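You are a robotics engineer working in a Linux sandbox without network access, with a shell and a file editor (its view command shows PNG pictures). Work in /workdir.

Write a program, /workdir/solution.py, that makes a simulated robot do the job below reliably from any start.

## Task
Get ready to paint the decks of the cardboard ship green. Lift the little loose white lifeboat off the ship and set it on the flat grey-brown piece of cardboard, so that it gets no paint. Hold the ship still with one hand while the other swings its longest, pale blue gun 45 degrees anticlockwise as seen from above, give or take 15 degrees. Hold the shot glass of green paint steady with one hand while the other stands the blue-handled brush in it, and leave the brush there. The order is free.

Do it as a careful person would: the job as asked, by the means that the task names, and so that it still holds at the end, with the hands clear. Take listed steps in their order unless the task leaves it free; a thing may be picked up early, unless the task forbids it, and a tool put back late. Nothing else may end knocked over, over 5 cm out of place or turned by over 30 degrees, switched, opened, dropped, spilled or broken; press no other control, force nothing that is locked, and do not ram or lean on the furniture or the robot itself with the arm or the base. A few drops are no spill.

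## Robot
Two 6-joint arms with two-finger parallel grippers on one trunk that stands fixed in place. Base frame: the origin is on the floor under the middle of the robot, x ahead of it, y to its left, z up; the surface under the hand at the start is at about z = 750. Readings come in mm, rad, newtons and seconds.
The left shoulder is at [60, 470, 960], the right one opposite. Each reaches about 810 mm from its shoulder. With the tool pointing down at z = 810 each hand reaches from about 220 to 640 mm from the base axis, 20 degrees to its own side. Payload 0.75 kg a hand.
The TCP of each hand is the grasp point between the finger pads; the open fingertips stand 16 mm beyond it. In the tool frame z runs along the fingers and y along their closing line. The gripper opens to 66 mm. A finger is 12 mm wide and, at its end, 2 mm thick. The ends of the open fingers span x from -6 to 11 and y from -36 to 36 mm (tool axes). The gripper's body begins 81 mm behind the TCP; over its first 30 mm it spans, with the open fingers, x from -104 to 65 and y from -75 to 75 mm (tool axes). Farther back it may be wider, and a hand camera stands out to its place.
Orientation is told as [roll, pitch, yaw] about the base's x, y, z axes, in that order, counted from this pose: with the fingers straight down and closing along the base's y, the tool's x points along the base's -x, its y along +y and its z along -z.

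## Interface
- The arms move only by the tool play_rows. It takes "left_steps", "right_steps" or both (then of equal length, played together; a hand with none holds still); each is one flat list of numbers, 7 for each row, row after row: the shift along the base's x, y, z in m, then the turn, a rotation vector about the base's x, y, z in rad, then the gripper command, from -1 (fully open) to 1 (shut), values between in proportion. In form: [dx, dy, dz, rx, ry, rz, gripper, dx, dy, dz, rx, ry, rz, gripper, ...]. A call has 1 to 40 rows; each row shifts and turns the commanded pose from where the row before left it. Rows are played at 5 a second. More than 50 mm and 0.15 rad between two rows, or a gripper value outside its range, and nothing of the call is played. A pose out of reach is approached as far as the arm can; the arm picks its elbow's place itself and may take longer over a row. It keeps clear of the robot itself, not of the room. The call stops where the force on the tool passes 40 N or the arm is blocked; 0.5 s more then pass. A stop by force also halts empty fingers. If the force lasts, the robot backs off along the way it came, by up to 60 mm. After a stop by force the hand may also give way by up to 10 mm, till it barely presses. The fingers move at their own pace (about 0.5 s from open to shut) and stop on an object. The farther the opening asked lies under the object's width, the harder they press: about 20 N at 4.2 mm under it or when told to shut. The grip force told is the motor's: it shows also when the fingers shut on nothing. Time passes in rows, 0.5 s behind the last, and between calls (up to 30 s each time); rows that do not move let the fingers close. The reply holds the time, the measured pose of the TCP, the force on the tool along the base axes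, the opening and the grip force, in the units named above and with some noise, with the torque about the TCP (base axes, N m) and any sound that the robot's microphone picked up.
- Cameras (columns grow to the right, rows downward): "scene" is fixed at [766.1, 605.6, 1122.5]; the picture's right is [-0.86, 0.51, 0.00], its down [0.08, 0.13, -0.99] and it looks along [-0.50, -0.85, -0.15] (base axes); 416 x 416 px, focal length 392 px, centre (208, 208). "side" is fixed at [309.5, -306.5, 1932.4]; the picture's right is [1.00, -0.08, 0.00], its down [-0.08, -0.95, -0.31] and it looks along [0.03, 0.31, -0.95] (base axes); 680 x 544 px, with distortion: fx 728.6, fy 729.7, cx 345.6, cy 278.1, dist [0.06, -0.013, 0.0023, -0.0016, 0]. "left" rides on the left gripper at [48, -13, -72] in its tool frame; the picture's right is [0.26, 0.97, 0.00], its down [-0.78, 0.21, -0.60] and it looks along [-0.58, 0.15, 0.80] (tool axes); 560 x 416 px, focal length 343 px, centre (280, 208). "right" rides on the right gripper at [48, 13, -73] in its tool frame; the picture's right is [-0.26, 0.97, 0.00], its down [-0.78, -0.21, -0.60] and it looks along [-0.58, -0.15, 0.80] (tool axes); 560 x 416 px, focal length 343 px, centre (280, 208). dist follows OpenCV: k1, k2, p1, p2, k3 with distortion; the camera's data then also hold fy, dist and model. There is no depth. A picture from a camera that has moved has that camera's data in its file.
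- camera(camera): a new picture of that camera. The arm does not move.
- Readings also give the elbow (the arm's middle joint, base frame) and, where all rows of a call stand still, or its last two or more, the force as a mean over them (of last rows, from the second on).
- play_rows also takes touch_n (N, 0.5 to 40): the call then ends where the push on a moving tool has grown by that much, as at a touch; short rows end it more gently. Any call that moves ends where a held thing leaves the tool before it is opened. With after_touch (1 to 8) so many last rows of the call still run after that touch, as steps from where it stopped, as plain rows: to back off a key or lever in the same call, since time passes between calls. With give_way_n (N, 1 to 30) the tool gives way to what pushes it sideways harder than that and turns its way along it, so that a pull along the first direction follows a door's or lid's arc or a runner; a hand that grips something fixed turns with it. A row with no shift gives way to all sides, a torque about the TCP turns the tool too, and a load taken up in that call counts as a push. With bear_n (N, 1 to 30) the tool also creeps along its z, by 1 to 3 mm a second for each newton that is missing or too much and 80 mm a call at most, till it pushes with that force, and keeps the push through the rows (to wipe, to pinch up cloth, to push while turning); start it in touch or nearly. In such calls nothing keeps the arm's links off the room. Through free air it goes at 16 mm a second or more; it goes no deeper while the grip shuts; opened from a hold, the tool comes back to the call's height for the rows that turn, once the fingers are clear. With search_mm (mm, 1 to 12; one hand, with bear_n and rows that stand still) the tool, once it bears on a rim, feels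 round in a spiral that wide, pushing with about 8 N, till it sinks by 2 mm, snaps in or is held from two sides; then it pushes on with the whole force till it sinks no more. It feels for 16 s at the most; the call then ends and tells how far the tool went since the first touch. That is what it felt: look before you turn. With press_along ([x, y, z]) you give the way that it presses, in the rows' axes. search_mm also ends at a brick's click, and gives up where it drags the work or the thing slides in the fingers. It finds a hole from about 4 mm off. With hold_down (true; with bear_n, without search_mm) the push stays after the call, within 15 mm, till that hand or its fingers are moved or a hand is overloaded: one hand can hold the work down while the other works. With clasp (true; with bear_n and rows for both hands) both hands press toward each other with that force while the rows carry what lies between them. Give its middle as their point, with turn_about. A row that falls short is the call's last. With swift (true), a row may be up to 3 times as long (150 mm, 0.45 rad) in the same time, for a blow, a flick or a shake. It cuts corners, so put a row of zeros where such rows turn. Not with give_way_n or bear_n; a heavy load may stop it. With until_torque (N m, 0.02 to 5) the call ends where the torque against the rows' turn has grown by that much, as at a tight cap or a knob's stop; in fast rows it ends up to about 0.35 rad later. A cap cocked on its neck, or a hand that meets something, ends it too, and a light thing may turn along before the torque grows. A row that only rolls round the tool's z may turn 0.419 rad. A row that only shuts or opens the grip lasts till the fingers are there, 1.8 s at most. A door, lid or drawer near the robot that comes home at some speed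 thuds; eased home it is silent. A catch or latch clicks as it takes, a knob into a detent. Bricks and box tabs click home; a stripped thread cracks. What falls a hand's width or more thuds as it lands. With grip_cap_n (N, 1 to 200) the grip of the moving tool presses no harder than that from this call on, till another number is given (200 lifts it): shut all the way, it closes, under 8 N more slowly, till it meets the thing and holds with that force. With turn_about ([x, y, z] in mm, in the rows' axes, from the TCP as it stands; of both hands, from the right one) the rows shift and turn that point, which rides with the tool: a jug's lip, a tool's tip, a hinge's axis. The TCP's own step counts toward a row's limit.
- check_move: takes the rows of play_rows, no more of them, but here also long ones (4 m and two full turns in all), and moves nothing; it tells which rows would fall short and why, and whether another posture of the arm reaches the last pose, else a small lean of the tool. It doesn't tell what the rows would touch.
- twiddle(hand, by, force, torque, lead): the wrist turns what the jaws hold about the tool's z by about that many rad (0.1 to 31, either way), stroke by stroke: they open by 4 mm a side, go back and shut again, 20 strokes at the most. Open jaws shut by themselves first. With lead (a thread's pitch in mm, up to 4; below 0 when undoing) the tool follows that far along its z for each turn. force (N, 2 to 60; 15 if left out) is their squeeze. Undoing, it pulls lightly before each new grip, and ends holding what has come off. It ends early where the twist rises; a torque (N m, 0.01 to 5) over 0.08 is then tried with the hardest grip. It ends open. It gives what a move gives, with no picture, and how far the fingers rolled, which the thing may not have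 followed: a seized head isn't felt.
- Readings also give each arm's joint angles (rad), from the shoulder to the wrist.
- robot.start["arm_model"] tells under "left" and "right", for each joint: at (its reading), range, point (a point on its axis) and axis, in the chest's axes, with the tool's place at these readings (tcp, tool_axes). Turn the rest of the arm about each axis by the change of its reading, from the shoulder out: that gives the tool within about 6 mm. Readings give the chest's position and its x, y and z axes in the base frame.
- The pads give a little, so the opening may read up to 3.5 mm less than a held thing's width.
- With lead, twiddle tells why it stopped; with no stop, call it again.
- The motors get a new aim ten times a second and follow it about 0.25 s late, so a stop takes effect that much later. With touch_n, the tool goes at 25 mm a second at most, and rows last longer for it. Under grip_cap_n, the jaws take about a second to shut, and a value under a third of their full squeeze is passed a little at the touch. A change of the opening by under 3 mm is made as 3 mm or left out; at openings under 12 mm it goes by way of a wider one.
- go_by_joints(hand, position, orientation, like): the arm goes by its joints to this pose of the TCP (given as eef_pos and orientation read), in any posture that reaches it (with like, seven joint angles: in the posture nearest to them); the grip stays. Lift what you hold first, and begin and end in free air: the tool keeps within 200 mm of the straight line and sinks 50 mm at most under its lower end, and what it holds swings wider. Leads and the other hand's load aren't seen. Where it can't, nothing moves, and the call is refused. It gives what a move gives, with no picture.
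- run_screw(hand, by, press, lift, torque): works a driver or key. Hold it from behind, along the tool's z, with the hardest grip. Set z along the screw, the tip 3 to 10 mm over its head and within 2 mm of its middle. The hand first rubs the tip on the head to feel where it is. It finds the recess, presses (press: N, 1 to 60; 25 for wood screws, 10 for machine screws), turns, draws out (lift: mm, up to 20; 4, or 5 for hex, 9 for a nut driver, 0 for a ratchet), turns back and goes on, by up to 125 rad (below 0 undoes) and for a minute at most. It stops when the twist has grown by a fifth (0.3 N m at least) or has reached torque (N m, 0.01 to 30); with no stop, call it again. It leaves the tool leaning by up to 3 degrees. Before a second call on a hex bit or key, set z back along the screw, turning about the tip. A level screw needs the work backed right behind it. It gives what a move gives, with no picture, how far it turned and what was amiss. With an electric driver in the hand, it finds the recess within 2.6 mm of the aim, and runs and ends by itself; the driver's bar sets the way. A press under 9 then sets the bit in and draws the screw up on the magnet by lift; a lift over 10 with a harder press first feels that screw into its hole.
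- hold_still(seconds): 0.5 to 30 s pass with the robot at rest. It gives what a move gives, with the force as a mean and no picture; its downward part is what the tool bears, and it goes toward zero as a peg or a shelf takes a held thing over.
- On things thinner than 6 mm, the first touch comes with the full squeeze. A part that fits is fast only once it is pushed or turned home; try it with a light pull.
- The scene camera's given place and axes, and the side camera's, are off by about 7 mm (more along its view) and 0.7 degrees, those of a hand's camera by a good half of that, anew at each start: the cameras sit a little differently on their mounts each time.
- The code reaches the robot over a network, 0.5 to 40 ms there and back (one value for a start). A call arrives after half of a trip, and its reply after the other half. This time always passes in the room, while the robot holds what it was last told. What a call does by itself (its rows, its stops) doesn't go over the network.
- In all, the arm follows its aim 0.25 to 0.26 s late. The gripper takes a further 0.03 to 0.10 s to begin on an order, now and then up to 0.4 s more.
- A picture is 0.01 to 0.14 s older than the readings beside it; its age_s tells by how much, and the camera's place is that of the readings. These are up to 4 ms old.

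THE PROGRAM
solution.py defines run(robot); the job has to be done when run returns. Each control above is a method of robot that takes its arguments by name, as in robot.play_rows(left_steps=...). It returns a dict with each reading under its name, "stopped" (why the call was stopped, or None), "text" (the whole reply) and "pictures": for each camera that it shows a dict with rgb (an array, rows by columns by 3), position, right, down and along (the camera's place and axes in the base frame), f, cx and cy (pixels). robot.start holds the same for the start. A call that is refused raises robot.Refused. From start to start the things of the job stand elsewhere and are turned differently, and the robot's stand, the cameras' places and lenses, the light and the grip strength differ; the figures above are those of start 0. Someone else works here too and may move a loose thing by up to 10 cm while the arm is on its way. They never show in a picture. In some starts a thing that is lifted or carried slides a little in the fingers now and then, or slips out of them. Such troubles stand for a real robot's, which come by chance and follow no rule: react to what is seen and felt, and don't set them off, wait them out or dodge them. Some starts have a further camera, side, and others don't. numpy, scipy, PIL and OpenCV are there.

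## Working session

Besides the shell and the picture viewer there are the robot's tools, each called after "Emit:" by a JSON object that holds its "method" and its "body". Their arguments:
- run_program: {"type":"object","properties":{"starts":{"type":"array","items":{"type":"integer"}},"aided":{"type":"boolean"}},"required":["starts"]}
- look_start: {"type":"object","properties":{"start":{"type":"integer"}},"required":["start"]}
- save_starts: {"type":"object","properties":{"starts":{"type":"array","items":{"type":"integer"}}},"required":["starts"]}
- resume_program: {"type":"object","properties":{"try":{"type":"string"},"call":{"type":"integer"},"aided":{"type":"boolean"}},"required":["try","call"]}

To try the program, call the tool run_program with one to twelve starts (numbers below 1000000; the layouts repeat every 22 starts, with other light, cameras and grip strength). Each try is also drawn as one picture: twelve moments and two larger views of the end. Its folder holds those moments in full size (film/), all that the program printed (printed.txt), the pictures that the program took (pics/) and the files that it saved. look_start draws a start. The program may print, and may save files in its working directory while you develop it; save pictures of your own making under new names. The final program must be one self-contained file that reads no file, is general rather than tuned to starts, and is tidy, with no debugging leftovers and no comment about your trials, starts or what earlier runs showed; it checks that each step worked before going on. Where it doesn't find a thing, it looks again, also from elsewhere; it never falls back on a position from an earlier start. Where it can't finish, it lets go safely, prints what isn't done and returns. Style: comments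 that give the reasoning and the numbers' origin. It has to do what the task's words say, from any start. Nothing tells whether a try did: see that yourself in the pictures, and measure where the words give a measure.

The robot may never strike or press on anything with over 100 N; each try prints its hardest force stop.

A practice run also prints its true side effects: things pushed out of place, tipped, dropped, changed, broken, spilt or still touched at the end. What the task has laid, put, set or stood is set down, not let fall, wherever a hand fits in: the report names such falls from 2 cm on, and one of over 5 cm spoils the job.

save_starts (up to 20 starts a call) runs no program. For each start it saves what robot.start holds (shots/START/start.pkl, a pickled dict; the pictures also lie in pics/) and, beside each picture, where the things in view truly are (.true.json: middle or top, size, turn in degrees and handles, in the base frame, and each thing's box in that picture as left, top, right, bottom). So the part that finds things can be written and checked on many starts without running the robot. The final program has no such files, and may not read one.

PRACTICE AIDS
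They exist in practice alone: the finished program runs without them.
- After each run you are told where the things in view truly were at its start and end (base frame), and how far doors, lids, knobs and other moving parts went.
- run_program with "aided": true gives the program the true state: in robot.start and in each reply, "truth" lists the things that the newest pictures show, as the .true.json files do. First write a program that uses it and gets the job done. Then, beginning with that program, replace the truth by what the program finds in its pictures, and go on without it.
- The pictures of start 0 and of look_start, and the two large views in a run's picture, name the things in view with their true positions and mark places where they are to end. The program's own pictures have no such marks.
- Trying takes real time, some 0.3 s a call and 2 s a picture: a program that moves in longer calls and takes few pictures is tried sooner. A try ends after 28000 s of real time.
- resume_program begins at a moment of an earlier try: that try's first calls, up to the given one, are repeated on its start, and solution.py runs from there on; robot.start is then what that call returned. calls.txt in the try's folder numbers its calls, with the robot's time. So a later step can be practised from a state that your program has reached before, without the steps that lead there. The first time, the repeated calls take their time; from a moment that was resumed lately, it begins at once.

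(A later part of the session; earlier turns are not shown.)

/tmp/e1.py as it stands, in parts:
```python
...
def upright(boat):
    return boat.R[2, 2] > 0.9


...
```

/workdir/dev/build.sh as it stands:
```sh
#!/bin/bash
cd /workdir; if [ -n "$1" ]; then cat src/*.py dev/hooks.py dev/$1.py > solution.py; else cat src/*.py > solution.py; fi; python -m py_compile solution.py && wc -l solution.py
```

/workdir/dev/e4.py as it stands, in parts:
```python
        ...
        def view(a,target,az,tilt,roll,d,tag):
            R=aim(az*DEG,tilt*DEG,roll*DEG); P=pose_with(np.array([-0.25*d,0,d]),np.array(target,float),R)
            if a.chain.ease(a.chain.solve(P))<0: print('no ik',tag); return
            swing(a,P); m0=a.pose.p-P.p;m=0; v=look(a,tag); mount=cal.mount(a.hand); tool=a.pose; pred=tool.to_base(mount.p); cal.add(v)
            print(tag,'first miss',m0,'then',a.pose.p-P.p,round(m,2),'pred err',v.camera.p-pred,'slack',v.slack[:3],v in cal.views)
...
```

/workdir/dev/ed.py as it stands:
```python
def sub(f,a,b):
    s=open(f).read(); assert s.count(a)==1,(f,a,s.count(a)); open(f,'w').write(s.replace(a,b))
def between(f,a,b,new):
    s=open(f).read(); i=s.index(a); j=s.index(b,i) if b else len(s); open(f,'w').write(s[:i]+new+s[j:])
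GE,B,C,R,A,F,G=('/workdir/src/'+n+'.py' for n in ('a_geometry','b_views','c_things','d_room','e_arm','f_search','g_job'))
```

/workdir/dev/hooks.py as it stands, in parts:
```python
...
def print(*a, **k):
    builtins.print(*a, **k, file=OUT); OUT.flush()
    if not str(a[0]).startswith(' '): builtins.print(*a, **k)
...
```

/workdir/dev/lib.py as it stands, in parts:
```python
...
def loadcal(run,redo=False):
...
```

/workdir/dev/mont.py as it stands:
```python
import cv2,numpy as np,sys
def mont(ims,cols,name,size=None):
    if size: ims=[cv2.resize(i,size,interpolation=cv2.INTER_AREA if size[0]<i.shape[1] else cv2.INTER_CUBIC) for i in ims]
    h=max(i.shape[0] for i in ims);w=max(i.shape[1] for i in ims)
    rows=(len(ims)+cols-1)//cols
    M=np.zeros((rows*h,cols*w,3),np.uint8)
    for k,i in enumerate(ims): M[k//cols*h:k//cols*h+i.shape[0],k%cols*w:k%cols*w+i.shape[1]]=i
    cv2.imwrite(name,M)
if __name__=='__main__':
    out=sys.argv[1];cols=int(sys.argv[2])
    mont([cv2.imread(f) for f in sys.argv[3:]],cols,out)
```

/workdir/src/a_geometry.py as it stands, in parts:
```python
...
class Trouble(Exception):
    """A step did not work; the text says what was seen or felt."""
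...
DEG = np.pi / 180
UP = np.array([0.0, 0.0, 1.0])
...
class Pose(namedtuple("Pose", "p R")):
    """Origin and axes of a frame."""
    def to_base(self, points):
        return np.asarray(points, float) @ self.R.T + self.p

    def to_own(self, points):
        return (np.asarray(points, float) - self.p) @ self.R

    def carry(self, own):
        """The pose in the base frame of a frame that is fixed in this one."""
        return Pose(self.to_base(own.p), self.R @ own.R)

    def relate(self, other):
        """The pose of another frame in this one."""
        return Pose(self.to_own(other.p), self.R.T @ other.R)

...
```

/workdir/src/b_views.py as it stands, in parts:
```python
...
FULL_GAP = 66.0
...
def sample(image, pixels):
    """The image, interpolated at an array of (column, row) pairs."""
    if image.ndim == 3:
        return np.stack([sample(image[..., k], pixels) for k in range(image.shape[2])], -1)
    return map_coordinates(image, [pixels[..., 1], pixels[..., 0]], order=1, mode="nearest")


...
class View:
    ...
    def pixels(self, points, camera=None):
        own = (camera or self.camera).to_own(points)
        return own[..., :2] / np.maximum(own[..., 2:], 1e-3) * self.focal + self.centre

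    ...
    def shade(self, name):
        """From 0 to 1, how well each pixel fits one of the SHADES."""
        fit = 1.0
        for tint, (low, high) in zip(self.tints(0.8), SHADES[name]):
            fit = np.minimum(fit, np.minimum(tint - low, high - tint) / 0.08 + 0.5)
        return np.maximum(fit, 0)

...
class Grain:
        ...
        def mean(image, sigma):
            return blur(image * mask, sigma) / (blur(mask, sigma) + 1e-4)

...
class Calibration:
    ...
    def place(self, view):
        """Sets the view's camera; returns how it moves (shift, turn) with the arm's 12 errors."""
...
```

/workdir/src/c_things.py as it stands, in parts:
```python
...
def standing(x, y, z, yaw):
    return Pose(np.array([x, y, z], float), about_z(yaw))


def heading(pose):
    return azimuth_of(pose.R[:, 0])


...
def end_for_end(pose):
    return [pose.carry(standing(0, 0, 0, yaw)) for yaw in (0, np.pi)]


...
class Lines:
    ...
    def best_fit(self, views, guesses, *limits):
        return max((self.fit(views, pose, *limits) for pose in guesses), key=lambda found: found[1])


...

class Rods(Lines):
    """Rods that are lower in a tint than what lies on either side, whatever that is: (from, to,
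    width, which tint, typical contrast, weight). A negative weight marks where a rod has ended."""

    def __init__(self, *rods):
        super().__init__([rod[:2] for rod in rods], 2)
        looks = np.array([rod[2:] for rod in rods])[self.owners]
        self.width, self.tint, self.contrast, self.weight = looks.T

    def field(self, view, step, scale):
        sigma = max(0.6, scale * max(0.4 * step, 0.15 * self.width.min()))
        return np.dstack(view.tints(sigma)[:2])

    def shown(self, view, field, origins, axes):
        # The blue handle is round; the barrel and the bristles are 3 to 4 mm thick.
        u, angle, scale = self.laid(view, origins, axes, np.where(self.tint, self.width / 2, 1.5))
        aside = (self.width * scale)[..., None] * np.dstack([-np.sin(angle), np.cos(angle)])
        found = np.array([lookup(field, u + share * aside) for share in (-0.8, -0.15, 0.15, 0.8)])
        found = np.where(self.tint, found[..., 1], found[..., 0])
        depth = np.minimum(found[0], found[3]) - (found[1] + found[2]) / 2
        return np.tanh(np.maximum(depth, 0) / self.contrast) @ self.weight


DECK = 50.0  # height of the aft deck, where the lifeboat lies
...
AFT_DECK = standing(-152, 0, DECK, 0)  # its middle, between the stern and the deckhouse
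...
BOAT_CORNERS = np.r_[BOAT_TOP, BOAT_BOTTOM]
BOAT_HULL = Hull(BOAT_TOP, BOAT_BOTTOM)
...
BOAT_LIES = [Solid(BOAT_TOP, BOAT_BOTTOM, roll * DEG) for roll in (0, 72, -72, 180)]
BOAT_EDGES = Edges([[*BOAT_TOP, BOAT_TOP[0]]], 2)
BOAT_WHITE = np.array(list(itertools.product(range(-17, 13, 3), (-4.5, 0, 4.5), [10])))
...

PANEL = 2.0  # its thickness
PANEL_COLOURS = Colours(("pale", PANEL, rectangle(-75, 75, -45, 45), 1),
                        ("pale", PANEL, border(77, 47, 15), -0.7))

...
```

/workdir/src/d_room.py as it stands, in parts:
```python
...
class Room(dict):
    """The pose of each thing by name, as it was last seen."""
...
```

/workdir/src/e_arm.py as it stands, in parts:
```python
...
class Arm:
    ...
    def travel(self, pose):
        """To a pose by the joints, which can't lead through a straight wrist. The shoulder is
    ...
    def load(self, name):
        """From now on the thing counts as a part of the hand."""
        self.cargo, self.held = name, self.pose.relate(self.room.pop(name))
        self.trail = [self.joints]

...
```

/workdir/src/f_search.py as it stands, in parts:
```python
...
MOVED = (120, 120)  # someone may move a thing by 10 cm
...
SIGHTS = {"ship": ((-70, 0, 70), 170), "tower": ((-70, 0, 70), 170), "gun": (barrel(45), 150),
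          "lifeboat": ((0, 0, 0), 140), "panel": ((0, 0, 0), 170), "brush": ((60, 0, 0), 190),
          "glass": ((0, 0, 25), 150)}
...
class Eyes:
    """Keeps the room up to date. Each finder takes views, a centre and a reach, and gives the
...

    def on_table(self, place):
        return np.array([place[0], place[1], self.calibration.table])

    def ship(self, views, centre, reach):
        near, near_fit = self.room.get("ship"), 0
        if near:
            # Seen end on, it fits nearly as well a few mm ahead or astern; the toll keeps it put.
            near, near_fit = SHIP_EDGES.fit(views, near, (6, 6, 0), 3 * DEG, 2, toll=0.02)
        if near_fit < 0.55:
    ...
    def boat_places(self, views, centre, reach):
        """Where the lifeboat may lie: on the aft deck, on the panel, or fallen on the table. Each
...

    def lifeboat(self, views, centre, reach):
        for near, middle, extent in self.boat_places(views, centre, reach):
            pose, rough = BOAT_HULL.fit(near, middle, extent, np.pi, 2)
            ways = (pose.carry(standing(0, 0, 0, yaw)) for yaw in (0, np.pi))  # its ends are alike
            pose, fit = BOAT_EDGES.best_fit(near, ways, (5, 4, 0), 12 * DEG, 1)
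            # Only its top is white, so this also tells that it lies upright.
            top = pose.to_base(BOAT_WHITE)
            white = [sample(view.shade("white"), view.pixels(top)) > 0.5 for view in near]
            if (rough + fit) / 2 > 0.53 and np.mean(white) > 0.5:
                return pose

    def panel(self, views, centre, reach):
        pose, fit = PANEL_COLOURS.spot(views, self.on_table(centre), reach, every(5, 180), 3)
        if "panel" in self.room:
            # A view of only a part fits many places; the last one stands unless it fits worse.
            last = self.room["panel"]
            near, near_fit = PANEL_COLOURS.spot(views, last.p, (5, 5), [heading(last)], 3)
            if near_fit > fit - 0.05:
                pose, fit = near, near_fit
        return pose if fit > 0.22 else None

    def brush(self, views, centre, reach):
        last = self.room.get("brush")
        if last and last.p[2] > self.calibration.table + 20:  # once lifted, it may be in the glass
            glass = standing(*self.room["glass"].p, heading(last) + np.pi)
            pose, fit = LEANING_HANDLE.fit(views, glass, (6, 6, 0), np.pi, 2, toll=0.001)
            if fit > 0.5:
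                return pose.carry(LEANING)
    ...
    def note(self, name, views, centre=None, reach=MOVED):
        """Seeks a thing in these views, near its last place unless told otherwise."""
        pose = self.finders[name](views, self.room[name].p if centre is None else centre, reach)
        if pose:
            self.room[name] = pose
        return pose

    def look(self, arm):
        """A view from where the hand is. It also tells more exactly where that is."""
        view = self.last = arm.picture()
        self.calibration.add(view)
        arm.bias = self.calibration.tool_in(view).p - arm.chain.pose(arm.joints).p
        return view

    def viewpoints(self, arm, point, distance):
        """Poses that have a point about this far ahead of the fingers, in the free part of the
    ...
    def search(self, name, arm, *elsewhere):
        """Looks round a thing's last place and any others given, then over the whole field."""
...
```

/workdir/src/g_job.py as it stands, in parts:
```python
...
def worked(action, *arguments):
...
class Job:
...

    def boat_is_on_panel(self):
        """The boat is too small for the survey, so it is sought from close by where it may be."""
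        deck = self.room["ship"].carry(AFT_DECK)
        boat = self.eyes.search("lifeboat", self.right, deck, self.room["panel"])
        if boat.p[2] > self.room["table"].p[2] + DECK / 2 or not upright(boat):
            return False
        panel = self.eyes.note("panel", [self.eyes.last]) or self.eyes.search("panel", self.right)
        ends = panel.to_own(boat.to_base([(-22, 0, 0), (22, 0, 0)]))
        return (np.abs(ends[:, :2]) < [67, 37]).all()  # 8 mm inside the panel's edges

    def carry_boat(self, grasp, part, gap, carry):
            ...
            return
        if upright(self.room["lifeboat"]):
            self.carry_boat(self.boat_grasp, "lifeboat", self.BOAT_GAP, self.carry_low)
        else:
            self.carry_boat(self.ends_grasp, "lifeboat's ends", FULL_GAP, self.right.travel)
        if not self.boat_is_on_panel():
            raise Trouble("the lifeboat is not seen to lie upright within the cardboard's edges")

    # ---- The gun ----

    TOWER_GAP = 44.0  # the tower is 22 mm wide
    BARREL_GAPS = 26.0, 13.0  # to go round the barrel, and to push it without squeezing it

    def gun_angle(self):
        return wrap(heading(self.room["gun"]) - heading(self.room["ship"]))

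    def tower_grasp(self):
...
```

```bash
cd /workdir/dev; for f in h3.py h4.py h5.py; do echo "--- $f"; cat $f; done; echo; cat lib.py; echo ---; cat fake.py; echo ---; cat f7.py; diff src_025/c_things.py ../src/c_things.py; diff src_025/g_job.py ../src/g_job.py | head -150
```

```text
--- h3.py
from h2 import *
ims=[]
for s in S:
    if f"{s['run'][-3:]}:{s['far'][0]}" not in sys.argv[1:]: continue
    cal,V,D=loadcal(s['run']); b=Pose(*s['boat']); views=[V[k] for k in s['far']]
    g=standing(*under(b.to_base(BOAT_CORNERS)),heading(b)); res=[]
    for m in M:
        pose,fit=m.best_fit(views,[g.carry(standing(0,0,0,y)) for y in (0,np.pi)],(10,12,0),15*DEG,1.5); res.append((fit,pose.carry(m.lie)))
    best=max(res,key=lambda r:r[0])[1]
    for k in s['far']+s['near'][:1]:
        v=V[k]; z=3 if k in s['far'] else 2
        im=cv2.resize(bgr(v),None,fx=z,fy=z,interpolation=cv2.INTER_CUBIC)
        for P,col in ((b,(0,0,255)),(best,(0,255,0))):
            u=(v.pixels(P.to_base(BOAT_CORNERS))+.5)*z-.5
            for p in u: cv2.circle(im,tuple(int(x) for x in p),2,col,-1)
        c=u.mean(0); ims.append(cv2.warpAffine(im,np.float32([[1,0,170-c[0]],[0,1,110-c[1]]]),(340,220)))
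mont(ims,4,'/tmp/m.png')
--- h4.py
from h2 import *
PB=Colours(("pale", 8, rectangle(-18, 18, -4, 4), 1),("pale", 8, border(28, 14, 8), -1))
for s in S[int(sys.argv[1])::2]:
    cal,V,D=loadcal(s['run']); b=Pose(*s['boat']); views=[V[k] for k in s['far']]
    room=Room({n:Pose(*p) for n,p in s['room'].items()}); E=Eyes([],cal,room)
    u=under(b.to_base(BOAT_CORNERS)); rng=np.random.default_rng(s['far'][0]); c=u+[*rng.uniform(-40,40,2),0]
    onp=(np.abs(room['panel'].to_own(u)[:2])<[80,50]).all()
    old=[int(E.lifeboat(v,c,MOVED) is not None) for v in [[v] for v in views]+[views]+[[V[k]] for k in s['near'][:1]]]
    sp,f=PB.spot(views[:2],E.on_table(c),MOVED,every(10,180),2)
    out=[]
    for n in (2,3):
        t=time.time(); res=[]
        for m in M[1:]:
            pose,fit=m.fit(views[:n],standing(*E.on_table(c)+UP,0),(80,80,0),np.pi,3); res.append((fit,pose.carry(m.lie)))
        fit,p=max(res,key=lambda r:r[0])
        out.append('%s %.2f d%.0f %.0fs'%('OK ' if kind(p)==kind(b) else 'BAD',fit,np.linalg.norm(p.to_base([0,0,5])-b.to_base([0,0,5])),time.time()-t))
    print(s['run'][-3:],s['far'][0],kind(b),'panel' if onp else 'table','old',old,'blot %.2f d%.0f'%(f,np.linalg.norm(sp.p-u)),*out,sep=' | ',flush=True)
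--- h5.py
# close look with a known lie
from lib import *
import time
SS=[s for s in pickle.load(open('/workdir/dev/tipset.pkl','rb')) if s['near']]
for s in SS[int(sys.argv[1])::2]:
    b=Pose(*s['boat'])
    if b.R[2,2]>.9: continue
    cal,V,D=loadcal(s['run']); v=V[s['near'][0]]; rng=np.random.default_rng(s['near'][0]); out=[]
    g=standing(*under(b.to_base(BOAT_CORNERS)),heading(b))
    for off,reach in ((4,12),(4,40),(25,40),(70,40)):
        a=rng.uniform(0,7); foot=g.carry(standing(*off*level(a),rng.uniform(-3,3)*DEG)); t=time.time(); res=[]
        for m in BOAT_LIES:
            for guess in end_for_end(foot):
                if guess.carry(m.lie).R[:,2]@b.R[:,2]>.9:
                    p,f=m.fit([v],guess,(reach,reach,0),10*DEG,2,toll=0.002); res.append((f,p.carry(m.lie)))
        f,p=max(res,key=lambda r:r[0]); e=g.to_own(p.to_base([0,0,8.5]))-g.to_own(b.to_base([0,0,8.5]))
        out.append('%.2f (%5.1f %5.1f) %3.0f %.0fs'%(f,*e[:2],wrap(2*(heading(p)-heading(b)))/2/DEG,time.time()-t))
    print(s['run'][-3:],s['near'][0],'down' if b.R[2,2]<-.9 else 'side',*out,sep=' | ',flush=True)

import os; os.environ['OMP_NUM_THREADS']='1'
import glob,pickle,sys
sys.path.insert(0,'/workdir/dev')
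from mont import mont
import __main__
for f in sorted(glob.glob('/workdir/src/*.py')):
    exec(compile(open(f).read(),f,'exec'),globals())
np.set_printoptions(precision=2,suppress=True,linewidth=200)
def loadcal(run,redo=False):
    d=f'/workdir/runs/{run}'
    D=pickle.load(open(d+'/log.pkl','rb'))
    cal=Calibration({h:Chain(D['start'],h) for h in ('right','left')})
    V=[]
    for e in D['log']:
        v=View(e['hand'],e['pic'],e['joints'],e['gap']); v.tag=e['tag']; v.truth=e.get('truth'); V.append(v)
    if os.path.exists(d+'/cal.pkl') and not redo:
        c=pickle.load(open(d+'/cal.pkl','rb'))
        cal.errors,cal.table,cal.wood=c['errors'],c['table'],c['wood']; cal.mounts={h:Pose(*m) for h,m in c['mounts'].items()}
        for v,s in zip(V,c['slack']): v.slack=s; v.wood=cal.wood[v.hand]; v.mask_fingers(cal.mount(v.hand)); cal.place(v)
    else:
        cal.start([v for v in V if v.tag=='s'])
        for v in V:
            if v.tag!='s': cal.add(v)
        for v in V: cal.place(v)
        pickle.dump(dict(wood=cal.wood,errors=cal.errors,table=cal.table,mounts={h:tuple(m) for h,m in cal.mounts.items()},slack=[v.slack for v in V]),open(d+'/cal.pkl','wb'))
    return cal,V,D
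def bgr(v): return v.rgb[:,:,::-1].copy()
RUNS=['007_start3','007_start4']+[f'011_start{s}' for s in (0,1,2,5,6,7,8,9,10,11)]
R14=[f'014_start{s}' for s in (0,1,2,4,7,10)]+[f'015_start{s}' for s in (3,5,6,8,9,11,12,13,14,15,16,17)]
R16=[f'016_start{s}' for s in (9,13,17,18,19,20,21,22,23,24,25,26)]
R17=[f'017_start{s}' for s in range(27,39)]
R18=[f'018_start{s}' for s in range(39,51)]
---
from lay import *
import traceback,time
class Fake:
    Refused=KeyError
    def __init__(s,st):
        s.start=st; s.P={}; s.gap={}; s.hold={'left':0,'right':0}; s.t=0; s.calls=0
        for h in ('left','right'):
            s.P[h]=Pose(np.array(st[h+'_eef_pos'],float),Rotation.from_euler('xyz',st[h+'_orientation']).as_matrix()@TOOL_DOWN); s.gap[h]=66
    def reply(s):
        r={'stopped':None}
        for h,P in s.P.items():
            r[h+'_eef_pos']=P.p; r[h+'_orientation']=Rotation.from_matrix(P.R@TOOL_DOWN).as_euler('xyz'); r[h+'_finger_gap']=s.gap[h]
        return r
    def play_rows(s,**k):
        s.calls+=1
        for h in s.P:
            if h+'_steps' in k:
                for r in np.reshape(k[h+'_steps'],(-1,7)):
                    s.P[h]=Pose(s.P[h].p+r[:3]*1000,turn(r[3:6])@s.P[h].R); s.gap[h]=max(s.hold[h],33*(1-r[6])); s.t+=.2
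        s.t+=.5
        return s.reply()
    def hold_still(s,seconds): return s.reply()
Arm.LEAD=np.zeros(6)
def setup(s,rng=None):
    st,T=layout(s); rb=Fake(st); job=Job(rb); room=job.room
    def P(n,z,dy=0): c=T[n]['centre']; return standing(c[0],c[1],750+z,T[n]['yaw']*DEG+dy)
    true=dict(ship=P('cardboard ship',0,np.pi),panel=P('cardboard test panel',0),glass=P('shot glass of paint',0),brush=P('flat paint brush',3.6))
    sh=true['ship']; true['gun']=Pose(sh.to_base(GUN_PIVOT),sh.R); true['tower']=sh
    true['lifeboat']=Pose(sh.to_base([-152,-1,50]),about_z(6*DEG)@sh.R)
    if rng: true['lifeboat']=Pose(sh.to_base([rng.uniform(-180,-125),rng.uniform(-12,12),50]),about_z(rng.uniform(-20,20)*DEG)@sh.R)
    E=job.eyes
    for n in list(E.finders): E.finders[n]=(lambda n: lambda *a: true[n])(n)
    Arm.picture=lambda self: None
    E.look=lambda arm: None
    for a in job.arms:
        a.other.park(); list(E.tour(a,0))
    job.left.park()
    E.brush_turn=lambda *a: 0; E.brush_shift=lambda *a: np.zeros(3)
    for n in ('ship','gun','panel','glass','brush'): room[n]=true[n]
    W={'lifeboat':14,'ship':20,'glass':41,'brush':6}
    so=job.shut_on
    def shut(arm,name,*a): rb.hold[arm.hand]=W[name]; so(arm,name,*a); rb.hold[arm.hand]=0; rb.keep=name; rb.hold[arm.hand]=W[name]
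    job.shut_on=shut
    sg=Arm.set_gap
    def setg(arm):
        def f(gap,**o):
            if gap>0 and arm.cargo=="lifeboat": true['lifeboat']=standing(*arm.pose.p[:2],752,0)
            if gap>0 and arm.cargo=='brush': true['brush']=arm.pose.carry(arm.held)
            if gap>0: rb.hold[arm.hand]=0
            if gap==13: rb.sw=True
            if gap==26 and getattr(rb,'sw',0): true['gun']=Pose(true['gun'].p,about_z(45*DEG)@true['gun'].R); rb.sw=False
            sg(arm,gap,**o)
        return f
    for a in job.arms: a.set_gap=setg(a)
    return job,rb,true
NOTES=[]
_b=best_of
def best_of(options,leeway,what):
    n=[0]; 
    def l(o): n[0]+=1; return leeway(o)
    r=_b(options,l,what); s=leeway(r)
    if n[0]>1 and (s<0 or 'get to' not in what and 'look' not in what): NOTES.append(f"{what[:22]}#{n[0]}:{s:.0f}")
    return r
import lib; lib.best_of=best_of
if __name__=='__main__':
    steps=sys.argv[1].split(',')
    for s in (map(int,sys.argv[2].split(',')) if len(sys.argv)>2 and sys.argv[2]!='all' else range(22)):
        NOTES.clear(); t=time.time()
        try:
            job,rb,true=setup(s,np.random.default_rng(s) if len(sys.argv)>3 else None)
            for n in steps: getattr(job,n)()
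            for a in job.arms: a.park()
        except Trouble as e: NOTES.append('FAIL '+str(e)+' @'+' '.join(f.name for f in traceback.extract_tb(e.__traceback__)[1:-2]))
        print(s,'%.0fs %d calls cpu%.1f'%(rb.t,rb.calls,time.time()-t),*dict.fromkeys(NOTES),sep=' | ')
---
# tipped boats anywhere: does the program get them upright on the panel (kinematics only)?
from fake import *
import fake, lib, collections
SIDE=np.arctan2(10,3.2)
def settle(boat,z):
    roll=np.arctan2(boat.R[2,1],boat.R[2,2]); a=abs(roll)/DEG
    r=0 if a<36 else np.sign(roll)*SIDE if a<115 else np.pi
    u=under(boat.to_base(BOAT_CORNERS)); return standing(u[0],u[1],z,heading(boat)).carry(lying(r)),round(a)
C=collections.Counter()
for s in range(int(sys.argv[1]),int(sys.argv[2])):
    NOTES.clear(); rng=np.random.default_rng(s); job,rb,true=setup(s%22); room=job.room
    where=['panel','table','deck'][s%3]; roll=rng.choice([SIDE,-SIDE,np.pi])
    if where=='panel': p=room['panel'].to_base([rng.uniform(-50,50),rng.uniform(-25,25),2]); yaw=rng.uniform(0,6.28)
    elif where=='deck': p=room['ship'].to_base([rng.uniform(-180,-130),rng.uniform(-12,12),50]); yaw=heading(room['ship'])+rng.uniform(-30,30)*DEG
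    else:
        while True:
            a,b=room['panel'].p,room['ship'].to_base(AFT_DECK.p); p=a+rng.uniform(0.15,0.9)*(b-a)+rng.uniform(-30,30,3); p[2]=750; yaw=rng.uniform(0,6.28)
            if room.clearance(np.array([[*p,0]])+[0,0,5,0],['table'])>25: break
    state=[standing(*p,yaw).carry(lying(roll))]; room['lifeboat']=state[0]
    job.eyes.finders['lifeboat']=lambda *a: state[0]
    def shut(arm,name,*a): rb.hold['right']=44 if 'ends' in name else 14; Job.shut_on(job,arm,name,*a)
    job.shut_on=shut; hist=[round(abs(roll)/DEG)]
    def release(arm,gap):
        if arm.cargo: state[0],a=settle(arm.pose.carry(arm.held),752); hist.append(a)
        Job.release(job,arm,gap)
    job.release=release
    ok=False
    for k in range(4):
        try: job.move_lifeboat(); ok=True; break
        except Trouble as e:
            if 'upright' not in str(e): hist.append(str(e)); break
    C[where,ok]+=1
    if not ok or len(hist)>3 or len(sys.argv)>3: print(s,where,ok,hist,'%.0fs'%rb.t)
print(C)
32a33,41
> def under(corners):
>     """The place on the ground under the middle of a thing that lies with these corners."""
>     return np.array([*(corners.min(0) + corners.max(0))[:2] / 2, corners[:, 2].min()])
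> 
> 
> def end_for_end(pose):
>     return [pose.carry(standing(0, 0, 0, yaw)) for yaw in (0, np.pi)]
> 
> 
168a178,180
>     def facing(self, view, origins, axes):
>         return np.einsum("ok,pfk->opf", (view.camera.p - origins[:, 0]) @ axes, self.faces) > 0
> 
173,174c185
<         facing = np.einsum("ok,pfk->opf", (view.camera.p - origins[:, 0]) @ axes, self.faces) > 0
<         contrast = (facing * np.sign(self.faces[..., 2])) @ [1, -1]
---
>         contrast = (self.facing(view, origins, axes) * np.sign(self.faces[..., 2])) @ [1, -1]
177a189,207
> class Solid(Hull):
>     """Such a solid rolled about its length, in a frame that stands under it. Any of its faces may
>     then be the bright one, so all edges on the camera's side count alike."""
>     field = Edges.field
> 
>     def __init__(self, top, bottom, roll):
>         super().__init__(top, bottom)
>         axes = turn([roll, 0, 0])
>         self.lie = Pose(-under(np.r_[top, bottom] @ axes.T), axes)  # its own frame in that one
>         self.points = self.lie.to_base(self.points)
>         self.ways, self.faces = self.ways @ axes.T, self.faces @ axes.T
> 
>     def shown(self, view, field, origins, axes):
>         u, angle, _ = self.laid(view, origins, axes)
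>         found, seen = lookup(field, u), self.facing(view, origins, axes).any(2)
>         along = found[..., 0] * np.cos(2 * angle) + found[..., 1] * np.sin(2 * angle)
>         return len(self.points) * (along * seen).sum(1) / seen.sum(1)
> 
> 
239a270
> BOAT_CORNERS = np.r_[BOAT_TOP, BOAT_BOTTOM]
240a272,273
> # Upright, on either of its sloping sides, and upside down.
> BOAT_LIES = [Solid(BOAT_TOP, BOAT_BOTTOM, roll * DEG) for roll in (0, 72, -72, 180)]
10,12c10,13
< # What the fingers read when they hold each thing: its width (16, 22, 7 and 42 mm), less up to
< # 3.5 mm that the pads give.
< WIDTHS = {"lifeboat": (8, 20), "ship": (16, 28), "brush": (3, 10), "glass": (35, 45)}
---
> # What the fingers read when they hold each thing: its width (16, 38 to 45, 22, 7 and 42 mm),
> # less up to 3.5 mm that the pads give.
> WIDTHS = {"lifeboat": (8, 20), "lifeboat's ends": (34, 49), "ship": (16, 28), "brush": (3, 10),
>           "glass": (35, 45)}
113,114c114,132
<     def boat_place(self):
<         """The hand's pose with the boat on the panel, as near its middle as there is room for."""
---
>     def ends_grasp(self):
>         """By bow and stern, which stand out most near the boat's top. The fingers come from the
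>         top's side as far as there is room: so much less remains for the wrist to roll it."""
>         arm, boat = self.right, self.room["lifeboat"]
>         ends, ground = boat.to_base([0, 0, 8.5]), under(boat.to_base(BOAT_CORNERS))[2]
>         leans = [aim(heading(boat) + side * DEG, tilt * DEG)
>                  for side in (90, -90) for tilt in range(-18, 19, 6)]
>         leans.sort(key=lambda axes: tuple(np.round(boat.R[:, 2] @ axes, 2)[::-2]))
> 
>         def way(axes):  # the fingertips pass through the ends' line till they are over the ground
>             height = low_grasp(ground * UP, axes, 1.2).to_base(TIP)[2]
>             return straight_in(backed(pose_with(TIP, ends, axes), (ends[2] - height) / axes[2, 2]))
> 
>         return best_of(map(way, leans), lambda way: self.room_for(arm, way, FULL_GAP),
>                        "to right the lifeboat")
> 
>     def boat_place(self, gap):
>         """The hand's pose with the boat on the panel, as near its middle as there is room for, and
>         as near upright as the hand can lean before its bracket or camera nears the table."""
116c134,135
<         swing = arm.bearing(panel.p) - arm.bearing(tool.p)
---
>         azimuth = azimuth_of(tool.R[:, 1]) - 90 * DEG + arm.bearing(panel.p) - arm.bearing(tool.p)
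>         tilt = np.clip(np.arctan2(*-arm.held.R[::2, 2]), -40 * DEG, 50 * DEG)
118,120c137,143
<         poses = (pose_with(arm.held.p, panel.to_base([x, y, PANEL + 1]),
<                            about_z(swing + more * DEG) @ tool.R)
<                  for x, y in spots for more in (0, -15, 15, -30, 30, -45, 45))
---
> 
>         def poses():
>             for turns in ((0, -15, 15, -30, 30, -45, 45), range(60, 301, 15)):
>                 for spot, more in itertools.product(spots, turns):
>                     axes = aim(azimuth + more * DEG, tilt)
>                     foot = under(arm.held.to_base(BOAT_CORNERS) @ axes.T)
>                     yield Pose(panel.to_base([*spot, PANEL + 1]) - foot, axes)
124c147
<             return arm.leeway(in_and_out, self.BOAT_GAP, ["table"], 12)
---
>             return arm.leeway(in_and_out, gap, ["table"], 12)
126c149
<         return best_of(poses, leeway, "to set the lifeboat down")
---
>         return best_of(poses(), leeway, "to set the lifeboat down")
140c163
<     def carry_low(self, arm, end):
---
>     def carry_low(self, end):
143c166
<         start = arm.pose
---
>         arm, start = self.right, self.right.pose
166c189
<         if boat.p[2] > self.room["table"].p[2] + DECK / 2:
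---
>         if boat.p[2] > self.room["table"].p[2] + DECK / 2 or not upright(boat):
172c195
<     def move_lifeboat(self):
---
>     def carry_boat(self, grasp, part, gap, carry):
174,179c197,198
<         if "panel" not in self.room:
<             self.eyes.search("panel", arm)
<         if self.boat_is_on_panel():
<             return
<         self.close_in(arm, "lifeboat", self.boat_grasp, self.BOAT_GAP)
<         self.shut_on(arm, "lifeboat", GENTLE)
---
>         self.close_in(arm, "lifeboat", grasp, gap)
>         self.shut_on(arm, part, GENTLE)
181c200
<         place = self.boat_place()
---
>         place = self.boat_place(gap)
183,184c202,203
<         self.carry_low(arm, place.shifted(20 * UP))
<         self.check_hold(arm, "lifeboat")
---
>         carry(place.shifted(20 * UP))
>         self.check_hold(arm, part)
186c205
<         self.release(arm, self.BOAT_GAP)
---
>         self.release(arm, gap)
187a207,218
> 
>     def move_lifeboat(self):
>         """A boat that has slipped out of the fingers may have tipped over. Rolled back by over 31
>         degrees from its side, or 60 from its top, it settles on the next face by its own weight."""
>         if "panel" not in self.room:
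>             self.eyes.search("panel", self.right)
>         if self.boat_is_on_panel():
>             return
>         if upright(self.room["lifeboat"]):
>             self.carry_boat(self.boat_grasp, "lifeboat", self.BOAT_GAP, self.carry_low)
>         else:
>             self.carry_boat(self.ends_grasp, "lifeboat's ends", FULL_GAP, self.right.travel)
189c220
<             raise Trouble("the lifeboat is not seen to lie within the cardboard's edges")
---
>             raise Trouble("the lifeboat is not seen to lie upright within the cardboard's edges")
```

```bash
cd /workdir/dev; cat > /tmp/e.py <<'EOF'
from ed import *
sub(C,'''def under(corners):''','''def upright(pose):
    return pose.R[2, 2] > 0.9


def under(corners):''')
sub(F,'''    def on_table(self, place):
        return np.array([place[0], place[1], self.calibration.table])
''','''    def on_table(self, place):
        return np.array([place[0], place[1], self.calibration.table])

    def ground(self, place):
        """The point of the table or the panel under a place."""
        covered = (np.abs(self.room["panel"].to_own(place)[:2]) < PANEL_HALF).all()
        return self.on_table(place) + covered * PANEL * UP
''')
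sub(F,'''    def lifeboat(self, views, centre, reach):
        for near, middle, extent in self.boat_places(views, centre, reach):
            pose, rough = BOAT_HULL.fit(near, middle, extent, np.pi, 2)
            ways = (pose.carry(standing(0, 0, 0, yaw)) for yaw in (0, np.pi))  # its ends are alike
            pose, fit = BOAT_EDGES.best_fit(near, ways, (5, 4, 0), 12 * DEG, 1)
            # Only its top is white, so this also tells that it lies upright.
            top = pose.to_base(BOAT_WHITE)
            white = [sample(view.shade("white"), view.pixels(top)) > 0.5 for view in near]
            if (rough + fit) / 2 > 0.53 and np.mean(white) > 0.5:
                return pose
''','''    def lifeboat(self, views, centre, reach):
        last = self.room.get("lifeboat")
        if last and not upright(last):  # one view can't tell how it lies, only where
            feet = end_for_end(standing(*self.ground(last.to_base([0, 0, 5])), heading(last)))
            guesses = [(lie, foot) for lie in BOAT_LIES for foot in feet
                       if upright(last.relate(foot.carry(lie.pose)))]
            pose, fit = best_lie(views, guesses, (40, 40, 0), 10 * DEG, 2, 0.002)
            if fit > 0.3:
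                return pose
        for near, middle, extent in self.boat_places(views, centre, reach):
            pose, rough = BOAT_HULL.fit(near, middle, extent, np.pi, 2)
            pose, fit = BOAT_EDGES.best_fit(near, end_for_end(pose), (5, 4, 0), 12 * DEG, 1)
            top = pose.to_base(BOAT_WHITE)
            white = [sample(view.shade("white"), view.pixels(top)) > 0.5 for view in near]
            if (rough + fit) / 2 > 0.53 and np.mean(white) > 0.5:
                return pose

    def tipped_boat(self, arm, reach):
        """The boat's pose if it has tipped over within reach of its last place. Seen from one side
        it may then still pass for upright, so each way to lie is fitted to views from three."""
        foot, views = standing(*self.ground(self.room["lifeboat"].p), 0), []
        for pose in self.viewpoints(arm, foot.p, SIGHTS["lifeboat"][1]):
            arm.travel(pose)
            views.append(self.look(arm))
        pose, fit = best_lie(views, [(lie, foot) for lie in BOAT_LIES], (reach, reach, 0), np.pi, 3)
        return pose if fit > 0.4 and not upright(pose) else None
''')
sub(C,'''        self.lie = Pose(-under(np.r_[top, bottom] @ axes.T), axes)  # its own frame in that one
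        self.points = self.lie.to_base(self.points)
''','''        self.pose = Pose(-under(np.r_[top, bottom] @ axes.T), axes)  # its own frame in that one
        self.points = self.pose.to_base(self.points)
''')
sub(C,'''class Rods(Lines):''','''def best_lie(views, guesses, *limits):
    """Of pairs of a Solid and a frame to stand it in: the best one's own pose, and its fit."""
    found = [(solid, *solid.fit(views, foot, *limits)) for solid, foot in guesses]
    solid, foot, fit = max(found, key=lambda each: each[2])
    return foot.carry(solid.pose), fit


class Rods(Lines):''')
sub(C,'''PANEL = 2.0  # its thickness
''','''PANEL = 2.0  # its thickness
PANEL_HALF = np.array([75, 45])
''')
between(G,'''    def boat_is_on_panel(self):''','''    def carry_boat(''','''    def boat_is_aboard(self):
        return self.room["lifeboat"].p[2] > self.room["table"].p[2] + DECK / 2

    def boat_is_on_panel(self):
        panel = self.eyes.note("panel", [self.eyes.last]) or self.eyes.search("panel", self.right)
        ends = panel.to_own(self.room["lifeboat"].to_base([(-22, 0, 0), (22, 0, 0)]))
        return (np.abs(ends[:, :2]) < PANEL_HALF - 8).all()

    def seek_boat(self, fallen):
        """The boat is too small for the survey, so it is sought from close by where it may be."""
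        if fallen:  # the way it lay in the fingers tells nothing now
            self.room["lifeboat"] = standing(*self.room["lifeboat"].p, 0)
        deck = self.room["ship"].carry(AFT_DECK)
        seen = worked(self.eyes.search, "lifeboat", self.right, deck, self.room["panel"])
        tipped = None
        if fallen and not (seen and self.boat_is_aboard()):
            tipped = self.eyes.tipped_boat(self.right, 15 if seen else 80)
        if tipped:
            self.room["lifeboat"] = tipped
        elif not seen:
            raise Trouble("the lifeboat is lost")

''')
between(G,'''        if self.boat_is_on_panel():
            return
        if upright''','''    # ---- The gun ----''','''        fallen = "lifeboat" in self.room  # then an earlier go has gone wrong
        for _ in range(4):
            self.seek_boat(fallen)
            if not upright(self.room["lifeboat"]):
                self.carry_boat(self.ends_grasp, "lifeboat's ends", FULL_GAP, self.right.travel)
            elif self.boat_is_aboard() or not self.boat_is_on_panel():
                self.carry_boat(self.boat_grasp, "lifeboat", self.BOAT_GAP, self.carry_low)
            else:
                return
        raise Trouble("the lifeboat is not seen to lie upright within the cardboard's edges")

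''')
EOF
python /tmp/e.py 2>&1 || PYTHONPATH=. python /tmp/e.py; cat h2.py; cat h1.py; cd ..; dev/build.sh
```

```text
Traceback (most recent call last):
  File "/tmp/e.py", line 1, in <module>
    from ed import *
ModuleNotFoundError: No module named 'ed'
from lib import *
import time
SIDE=np.arctan2(10,3.2)
class Solid(Edges):
    def __init__(self,lie,spacing=3):
        top,bottom=lie.to_base(BOAT_TOP),lie.to_base(BOAT_BOTTOM); up=lie.R[:,2]; self.lie=lie
        sides = np.cross(bottom - top, np.roll(top, -1, 0) - top)
        edges, faces = [], []
        for k in range(len(top)):
            edges += [(top[k - 1], top[k]), (bottom[k - 1], bottom[k]), (top[k], bottom[k])]
            faces += [(up, sides[k - 1]), (sides[k - 1], -up), (sides[k], sides[k - 1])]
        super().__init__(edges, spacing)
        self.faces = np.array(faces)[self.owners]
    def shown(self, view, field, origins, axes):
        u, angle, _ = self.laid(view, origins, axes)
        found = lookup(field, u)
        facing = np.einsum("ok,pfk->opf", (view.camera.p - origins[:, 0]) @ axes, self.faces) > 0
        w=facing.any(2)
        return len(self.points)*((found[..., 0] * np.cos(2 * angle) + found[..., 1] * np.sin(2 * angle))*w).sum(1)/w.sum(1)
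ROLLS=(0,SIDE,-SIDE,np.pi); M=[Solid(lying(r)) for r in ROLLS]
S=[s for s in pickle.load(open('/workdir/dev/tipset.pkl','rb')) if s['far']]
def kind(b):
    return 'up' if b.R[2,2]>.9 else 'down' if b.R[2,2]<-.9 else 'side%+d'%np.sign(b.R[1,2]+.3*b.R[0,2])
if __name__=='__main__':
  for s in S[int(sys.argv[1])::2]:
    cal,V,D=loadcal(s['run']); b=Pose(*s['boat']); views=[V[k] for k in s['far']]
    g=standing(*under(b.to_base(BOAT_CORNERS)),heading(b)); t=time.time(); res=[]
    for m in M:
        pose,fit=m.best_fit(views,[g.carry(standing(0,0,0,y)) for y in (0,np.pi)],(10,12,0),15*DEG,1.5)
        res.append((fit,pose.carry(m.lie)))
    res.sort(key=lambda r:-r[0]); best=res[0][1]
    other=[r for r in res if kind(r[1])!=kind(b)][0]; right=[r for r in res if kind(r[1])==kind(b)]
    print(s['run'][-3:],s['far'][0],kind(b),'OK ' if kind(best)==kind(b) else 'BAD','right %.2f'%right[0][0],'other %.2f'%other[0],kind(other[1]),'err',g.to_own(right[0][1].to_base([0,0,8.5])).round(1)-g.to_own(b.to_base([0,0,8.5])).round(1),round(wrap(2*(heading(right[0][1])-heading(b)))/2/DEG),'%.0fs'%(time.time()-t),flush=True)
# dataset of tipped boats: groups of far views + the close look
from lib import *
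S=[]
for run in [f'029_start{s}' for s in (103,105,106,111)]+[f'030_start{s}' for s in (112,113,115,118,120,124,126,128)]+sys.argv[1:]:
    cal,V,D=loadcal(run); L=D['log']; k=0
    while k<len(L):
        if 'boat' not in L[k]: k+=1; continue
        b=Pose(*L[k]['boat']); g=[]
        while k<len(L) and 'boat' in L[k] and b.apart(Pose(*L[k]['boat']))[0]<1: g.append(k); k+=1
        dist=[np.linalg.norm(V[j].camera.p-b.p) for j in g]
        far=[j for j,d in zip(g,dist) if d>170]; near=[j for j,d in zip(g,dist) if d<=170]
        S.append(dict(run=run,boat=tuple(b),far=far,near=near,room=L[g[0]]['room']))
        print(run,far,near,round(np.arctan2(b.R[2,1],b.R[2,2])/DEG),np.round(dist),end=' ; ' if len(S)%2 else '\n')
pickle.dump(S,open('/workdir/dev/tipset.pkl','wb'))
1873 solution.py
```

```bash
cd /workdir/dev; cat > h6.py <<'EOF'
from lib import *
import time
S=[s for s in pickle.load(open('/workdir/dev/tipset.pkl','rb')) if len(s['far'])>=3]
def kind(b):
    return 'up' if b.R[2,2]>.9 else 'down' if b.R[2,2]<-.9 else 'side%+d'%np.sign(b.R[1,2]+.3*b.R[0,2])
for s in S[int(sys.argv[1])::2]:
    cal,V,D=loadcal(s['run']); b=Pose(*s['boat']); views=[V[k] for k in s['far'][:3]]
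    room=Room({n:Pose(*p) for n,p in s['room'].items()}); E=Eyes([],cal,room)
    u=under(b.to_base(BOAT_CORNERS)); rng=np.random.default_rng(s['far'][0]); c=u+[*rng.uniform(-40,40,2),0]
    room['lifeboat']=standing(*c,0); seen=None
    for k,v in enumerate(views):
        seen=seen or E.lifeboat([v],c,MOVED) or (k and E.lifeboat(views[:k+1],c,(250,250)))
    t=time.time(); foot=standing(*E.ground(seen.p if seen else c),0); r=15 if seen else 80
    res=[best_lie(views,[(l,foot)],(r,r,0),np.pi,3) for l in BOAT_LIES]
    p,f=max(res,key=lambda r:r[1])
    print(s['run'][-3:],s['far'][0],kind(b),'seen d%.0f'%np.linalg.norm(seen.p-u) if seen else 'unseen','OK ' if kind(p)==kind(b) else 'BAD '+kind(p),' '.join('%.2f'%r[1] for r in res),'d%.0f %.0fs'%(np.linalg.norm(p.to_base([0,0,5])-b.to_base([0,0,5])),time.time()-t),sep=' | ',flush=True)
EOF
(python -W ignore h6.py 0 > /tmp/a0.txt 2>&1 &  python -W ignore h6.py 1 > /tmp/a1.txt 2>&1; wait); cat /tmp/a0.txt /tmp/a1.txt
```

```text
103 | 17 | side-1 | seen d5 | OK  | 0.47 0.53 0.65 0.36 | d0 2s
103 | 26 | side+1 | unseen | OK  | 0.43 0.71 0.53 0.33 | d1 19s
105 | 17 | side-1 | seen d5 | OK  | 0.54 0.67 0.53 0.34 | d1 2s
111 | 18 | side-1 | seen d7 | OK  | 0.45 0.54 0.62 0.42 | d2 2s
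112 | 20 | side-1 | unseen | OK  | 0.45 0.59 0.74 0.41 | d1 19s
113 | 16 | side-1 | unseen | OK  | 0.53 0.56 0.69 0.42 | d2 17s
115 | 16 | side-1 | seen d5 | OK  | 0.40 0.50 0.66 0.34 | d2 1s
115 | 25 | down | unseen | OK  | 0.43 0.47 0.47 0.64 | d2 17s
118 | 17 | side-1 | seen d3 | OK  | 0.36 0.35 0.57 0.35 | d2 1s
120 | 16 | side-1 | seen d6 | OK  | 0.50 0.51 0.66 0.39 | d4 1s
120 | 24 | down | unseen | OK  | 0.36 0.45 0.45 0.65 | d1 18s
120 | 32 | side-1 | seen d4 | OK  | 0.47 0.71 0.60 0.34 | d1 1s
124 | 16 | side-1 | seen d8 | OK  | 0.41 0.51 0.67 0.36 | d5 1s
124 | 24 | down | unseen | OK  | 0.43 0.50 0.48 0.58 | d5 15s
126 | 16 | side+1 | unseen | OK  | 0.45 0.46 0.67 0.37 | d2 16s
126 | 24 | down | unseen | BAD up | 0.45 0.37 0.37 0.45 | d59 16s
128 | 20 | side+1 | unseen | OK  | 0.40 0.57 0.53 0.39 | d9 17s
103 | 22 | down | unseen | OK  | 0.52 0.52 0.50 0.63 | d1 20s
103 | 30 | up | seen d3 | OK  | 0.73 0.49 0.48 0.36 | d3 1s
106 | 17 | side-1 | seen d6 | OK  | 0.34 0.51 0.65 0.33 | d2 1s
112 | 16 | side+1 | unseen | OK  | 0.41 0.41 0.70 0.41 | d1 19s
112 | 24 | down | unseen | OK  | 0.45 0.49 0.38 0.66 | d2 18s
113 | 20 | side+1 | unseen | OK  | 0.41 0.57 0.59 0.27 | d2 17s
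115 | 21 | side+1 | unseen | OK  | 0.39 0.63 0.64 0.38 | d1 17s
115 | 29 | down | unseen | OK  | 0.49 0.43 0.40 0.59 | d1 16s
118 | 21 | side-1 | seen d4 | OK  | 0.45 0.57 0.66 0.38 | d4 1s
120 | 20 | side-1 | unseen | OK  | 0.36 0.39 0.71 0.41 | d2 15s
120 | 28 | down | unseen | OK  | 0.39 0.35 0.35 0.51 | d8 16s
120 | 36 | up | seen d2 | OK  | 0.65 0.39 0.36 0.31 | d1 1s
124 | 20 | side-1 | seen d1 | OK  | 0.39 0.47 0.67 0.36 | d3 1s
124 | 28 | down | unseen | OK  | 0.49 0.48 0.47 0.56 | d3 15s
126 | 20 | side-1 | seen d8 | OK  | 0.48 0.53 0.65 0.42 | d2 1s
128 | 16 | side-1 | seen d5 | OK  | 0.42 0.48 0.65 0.37 | d4 1s
```

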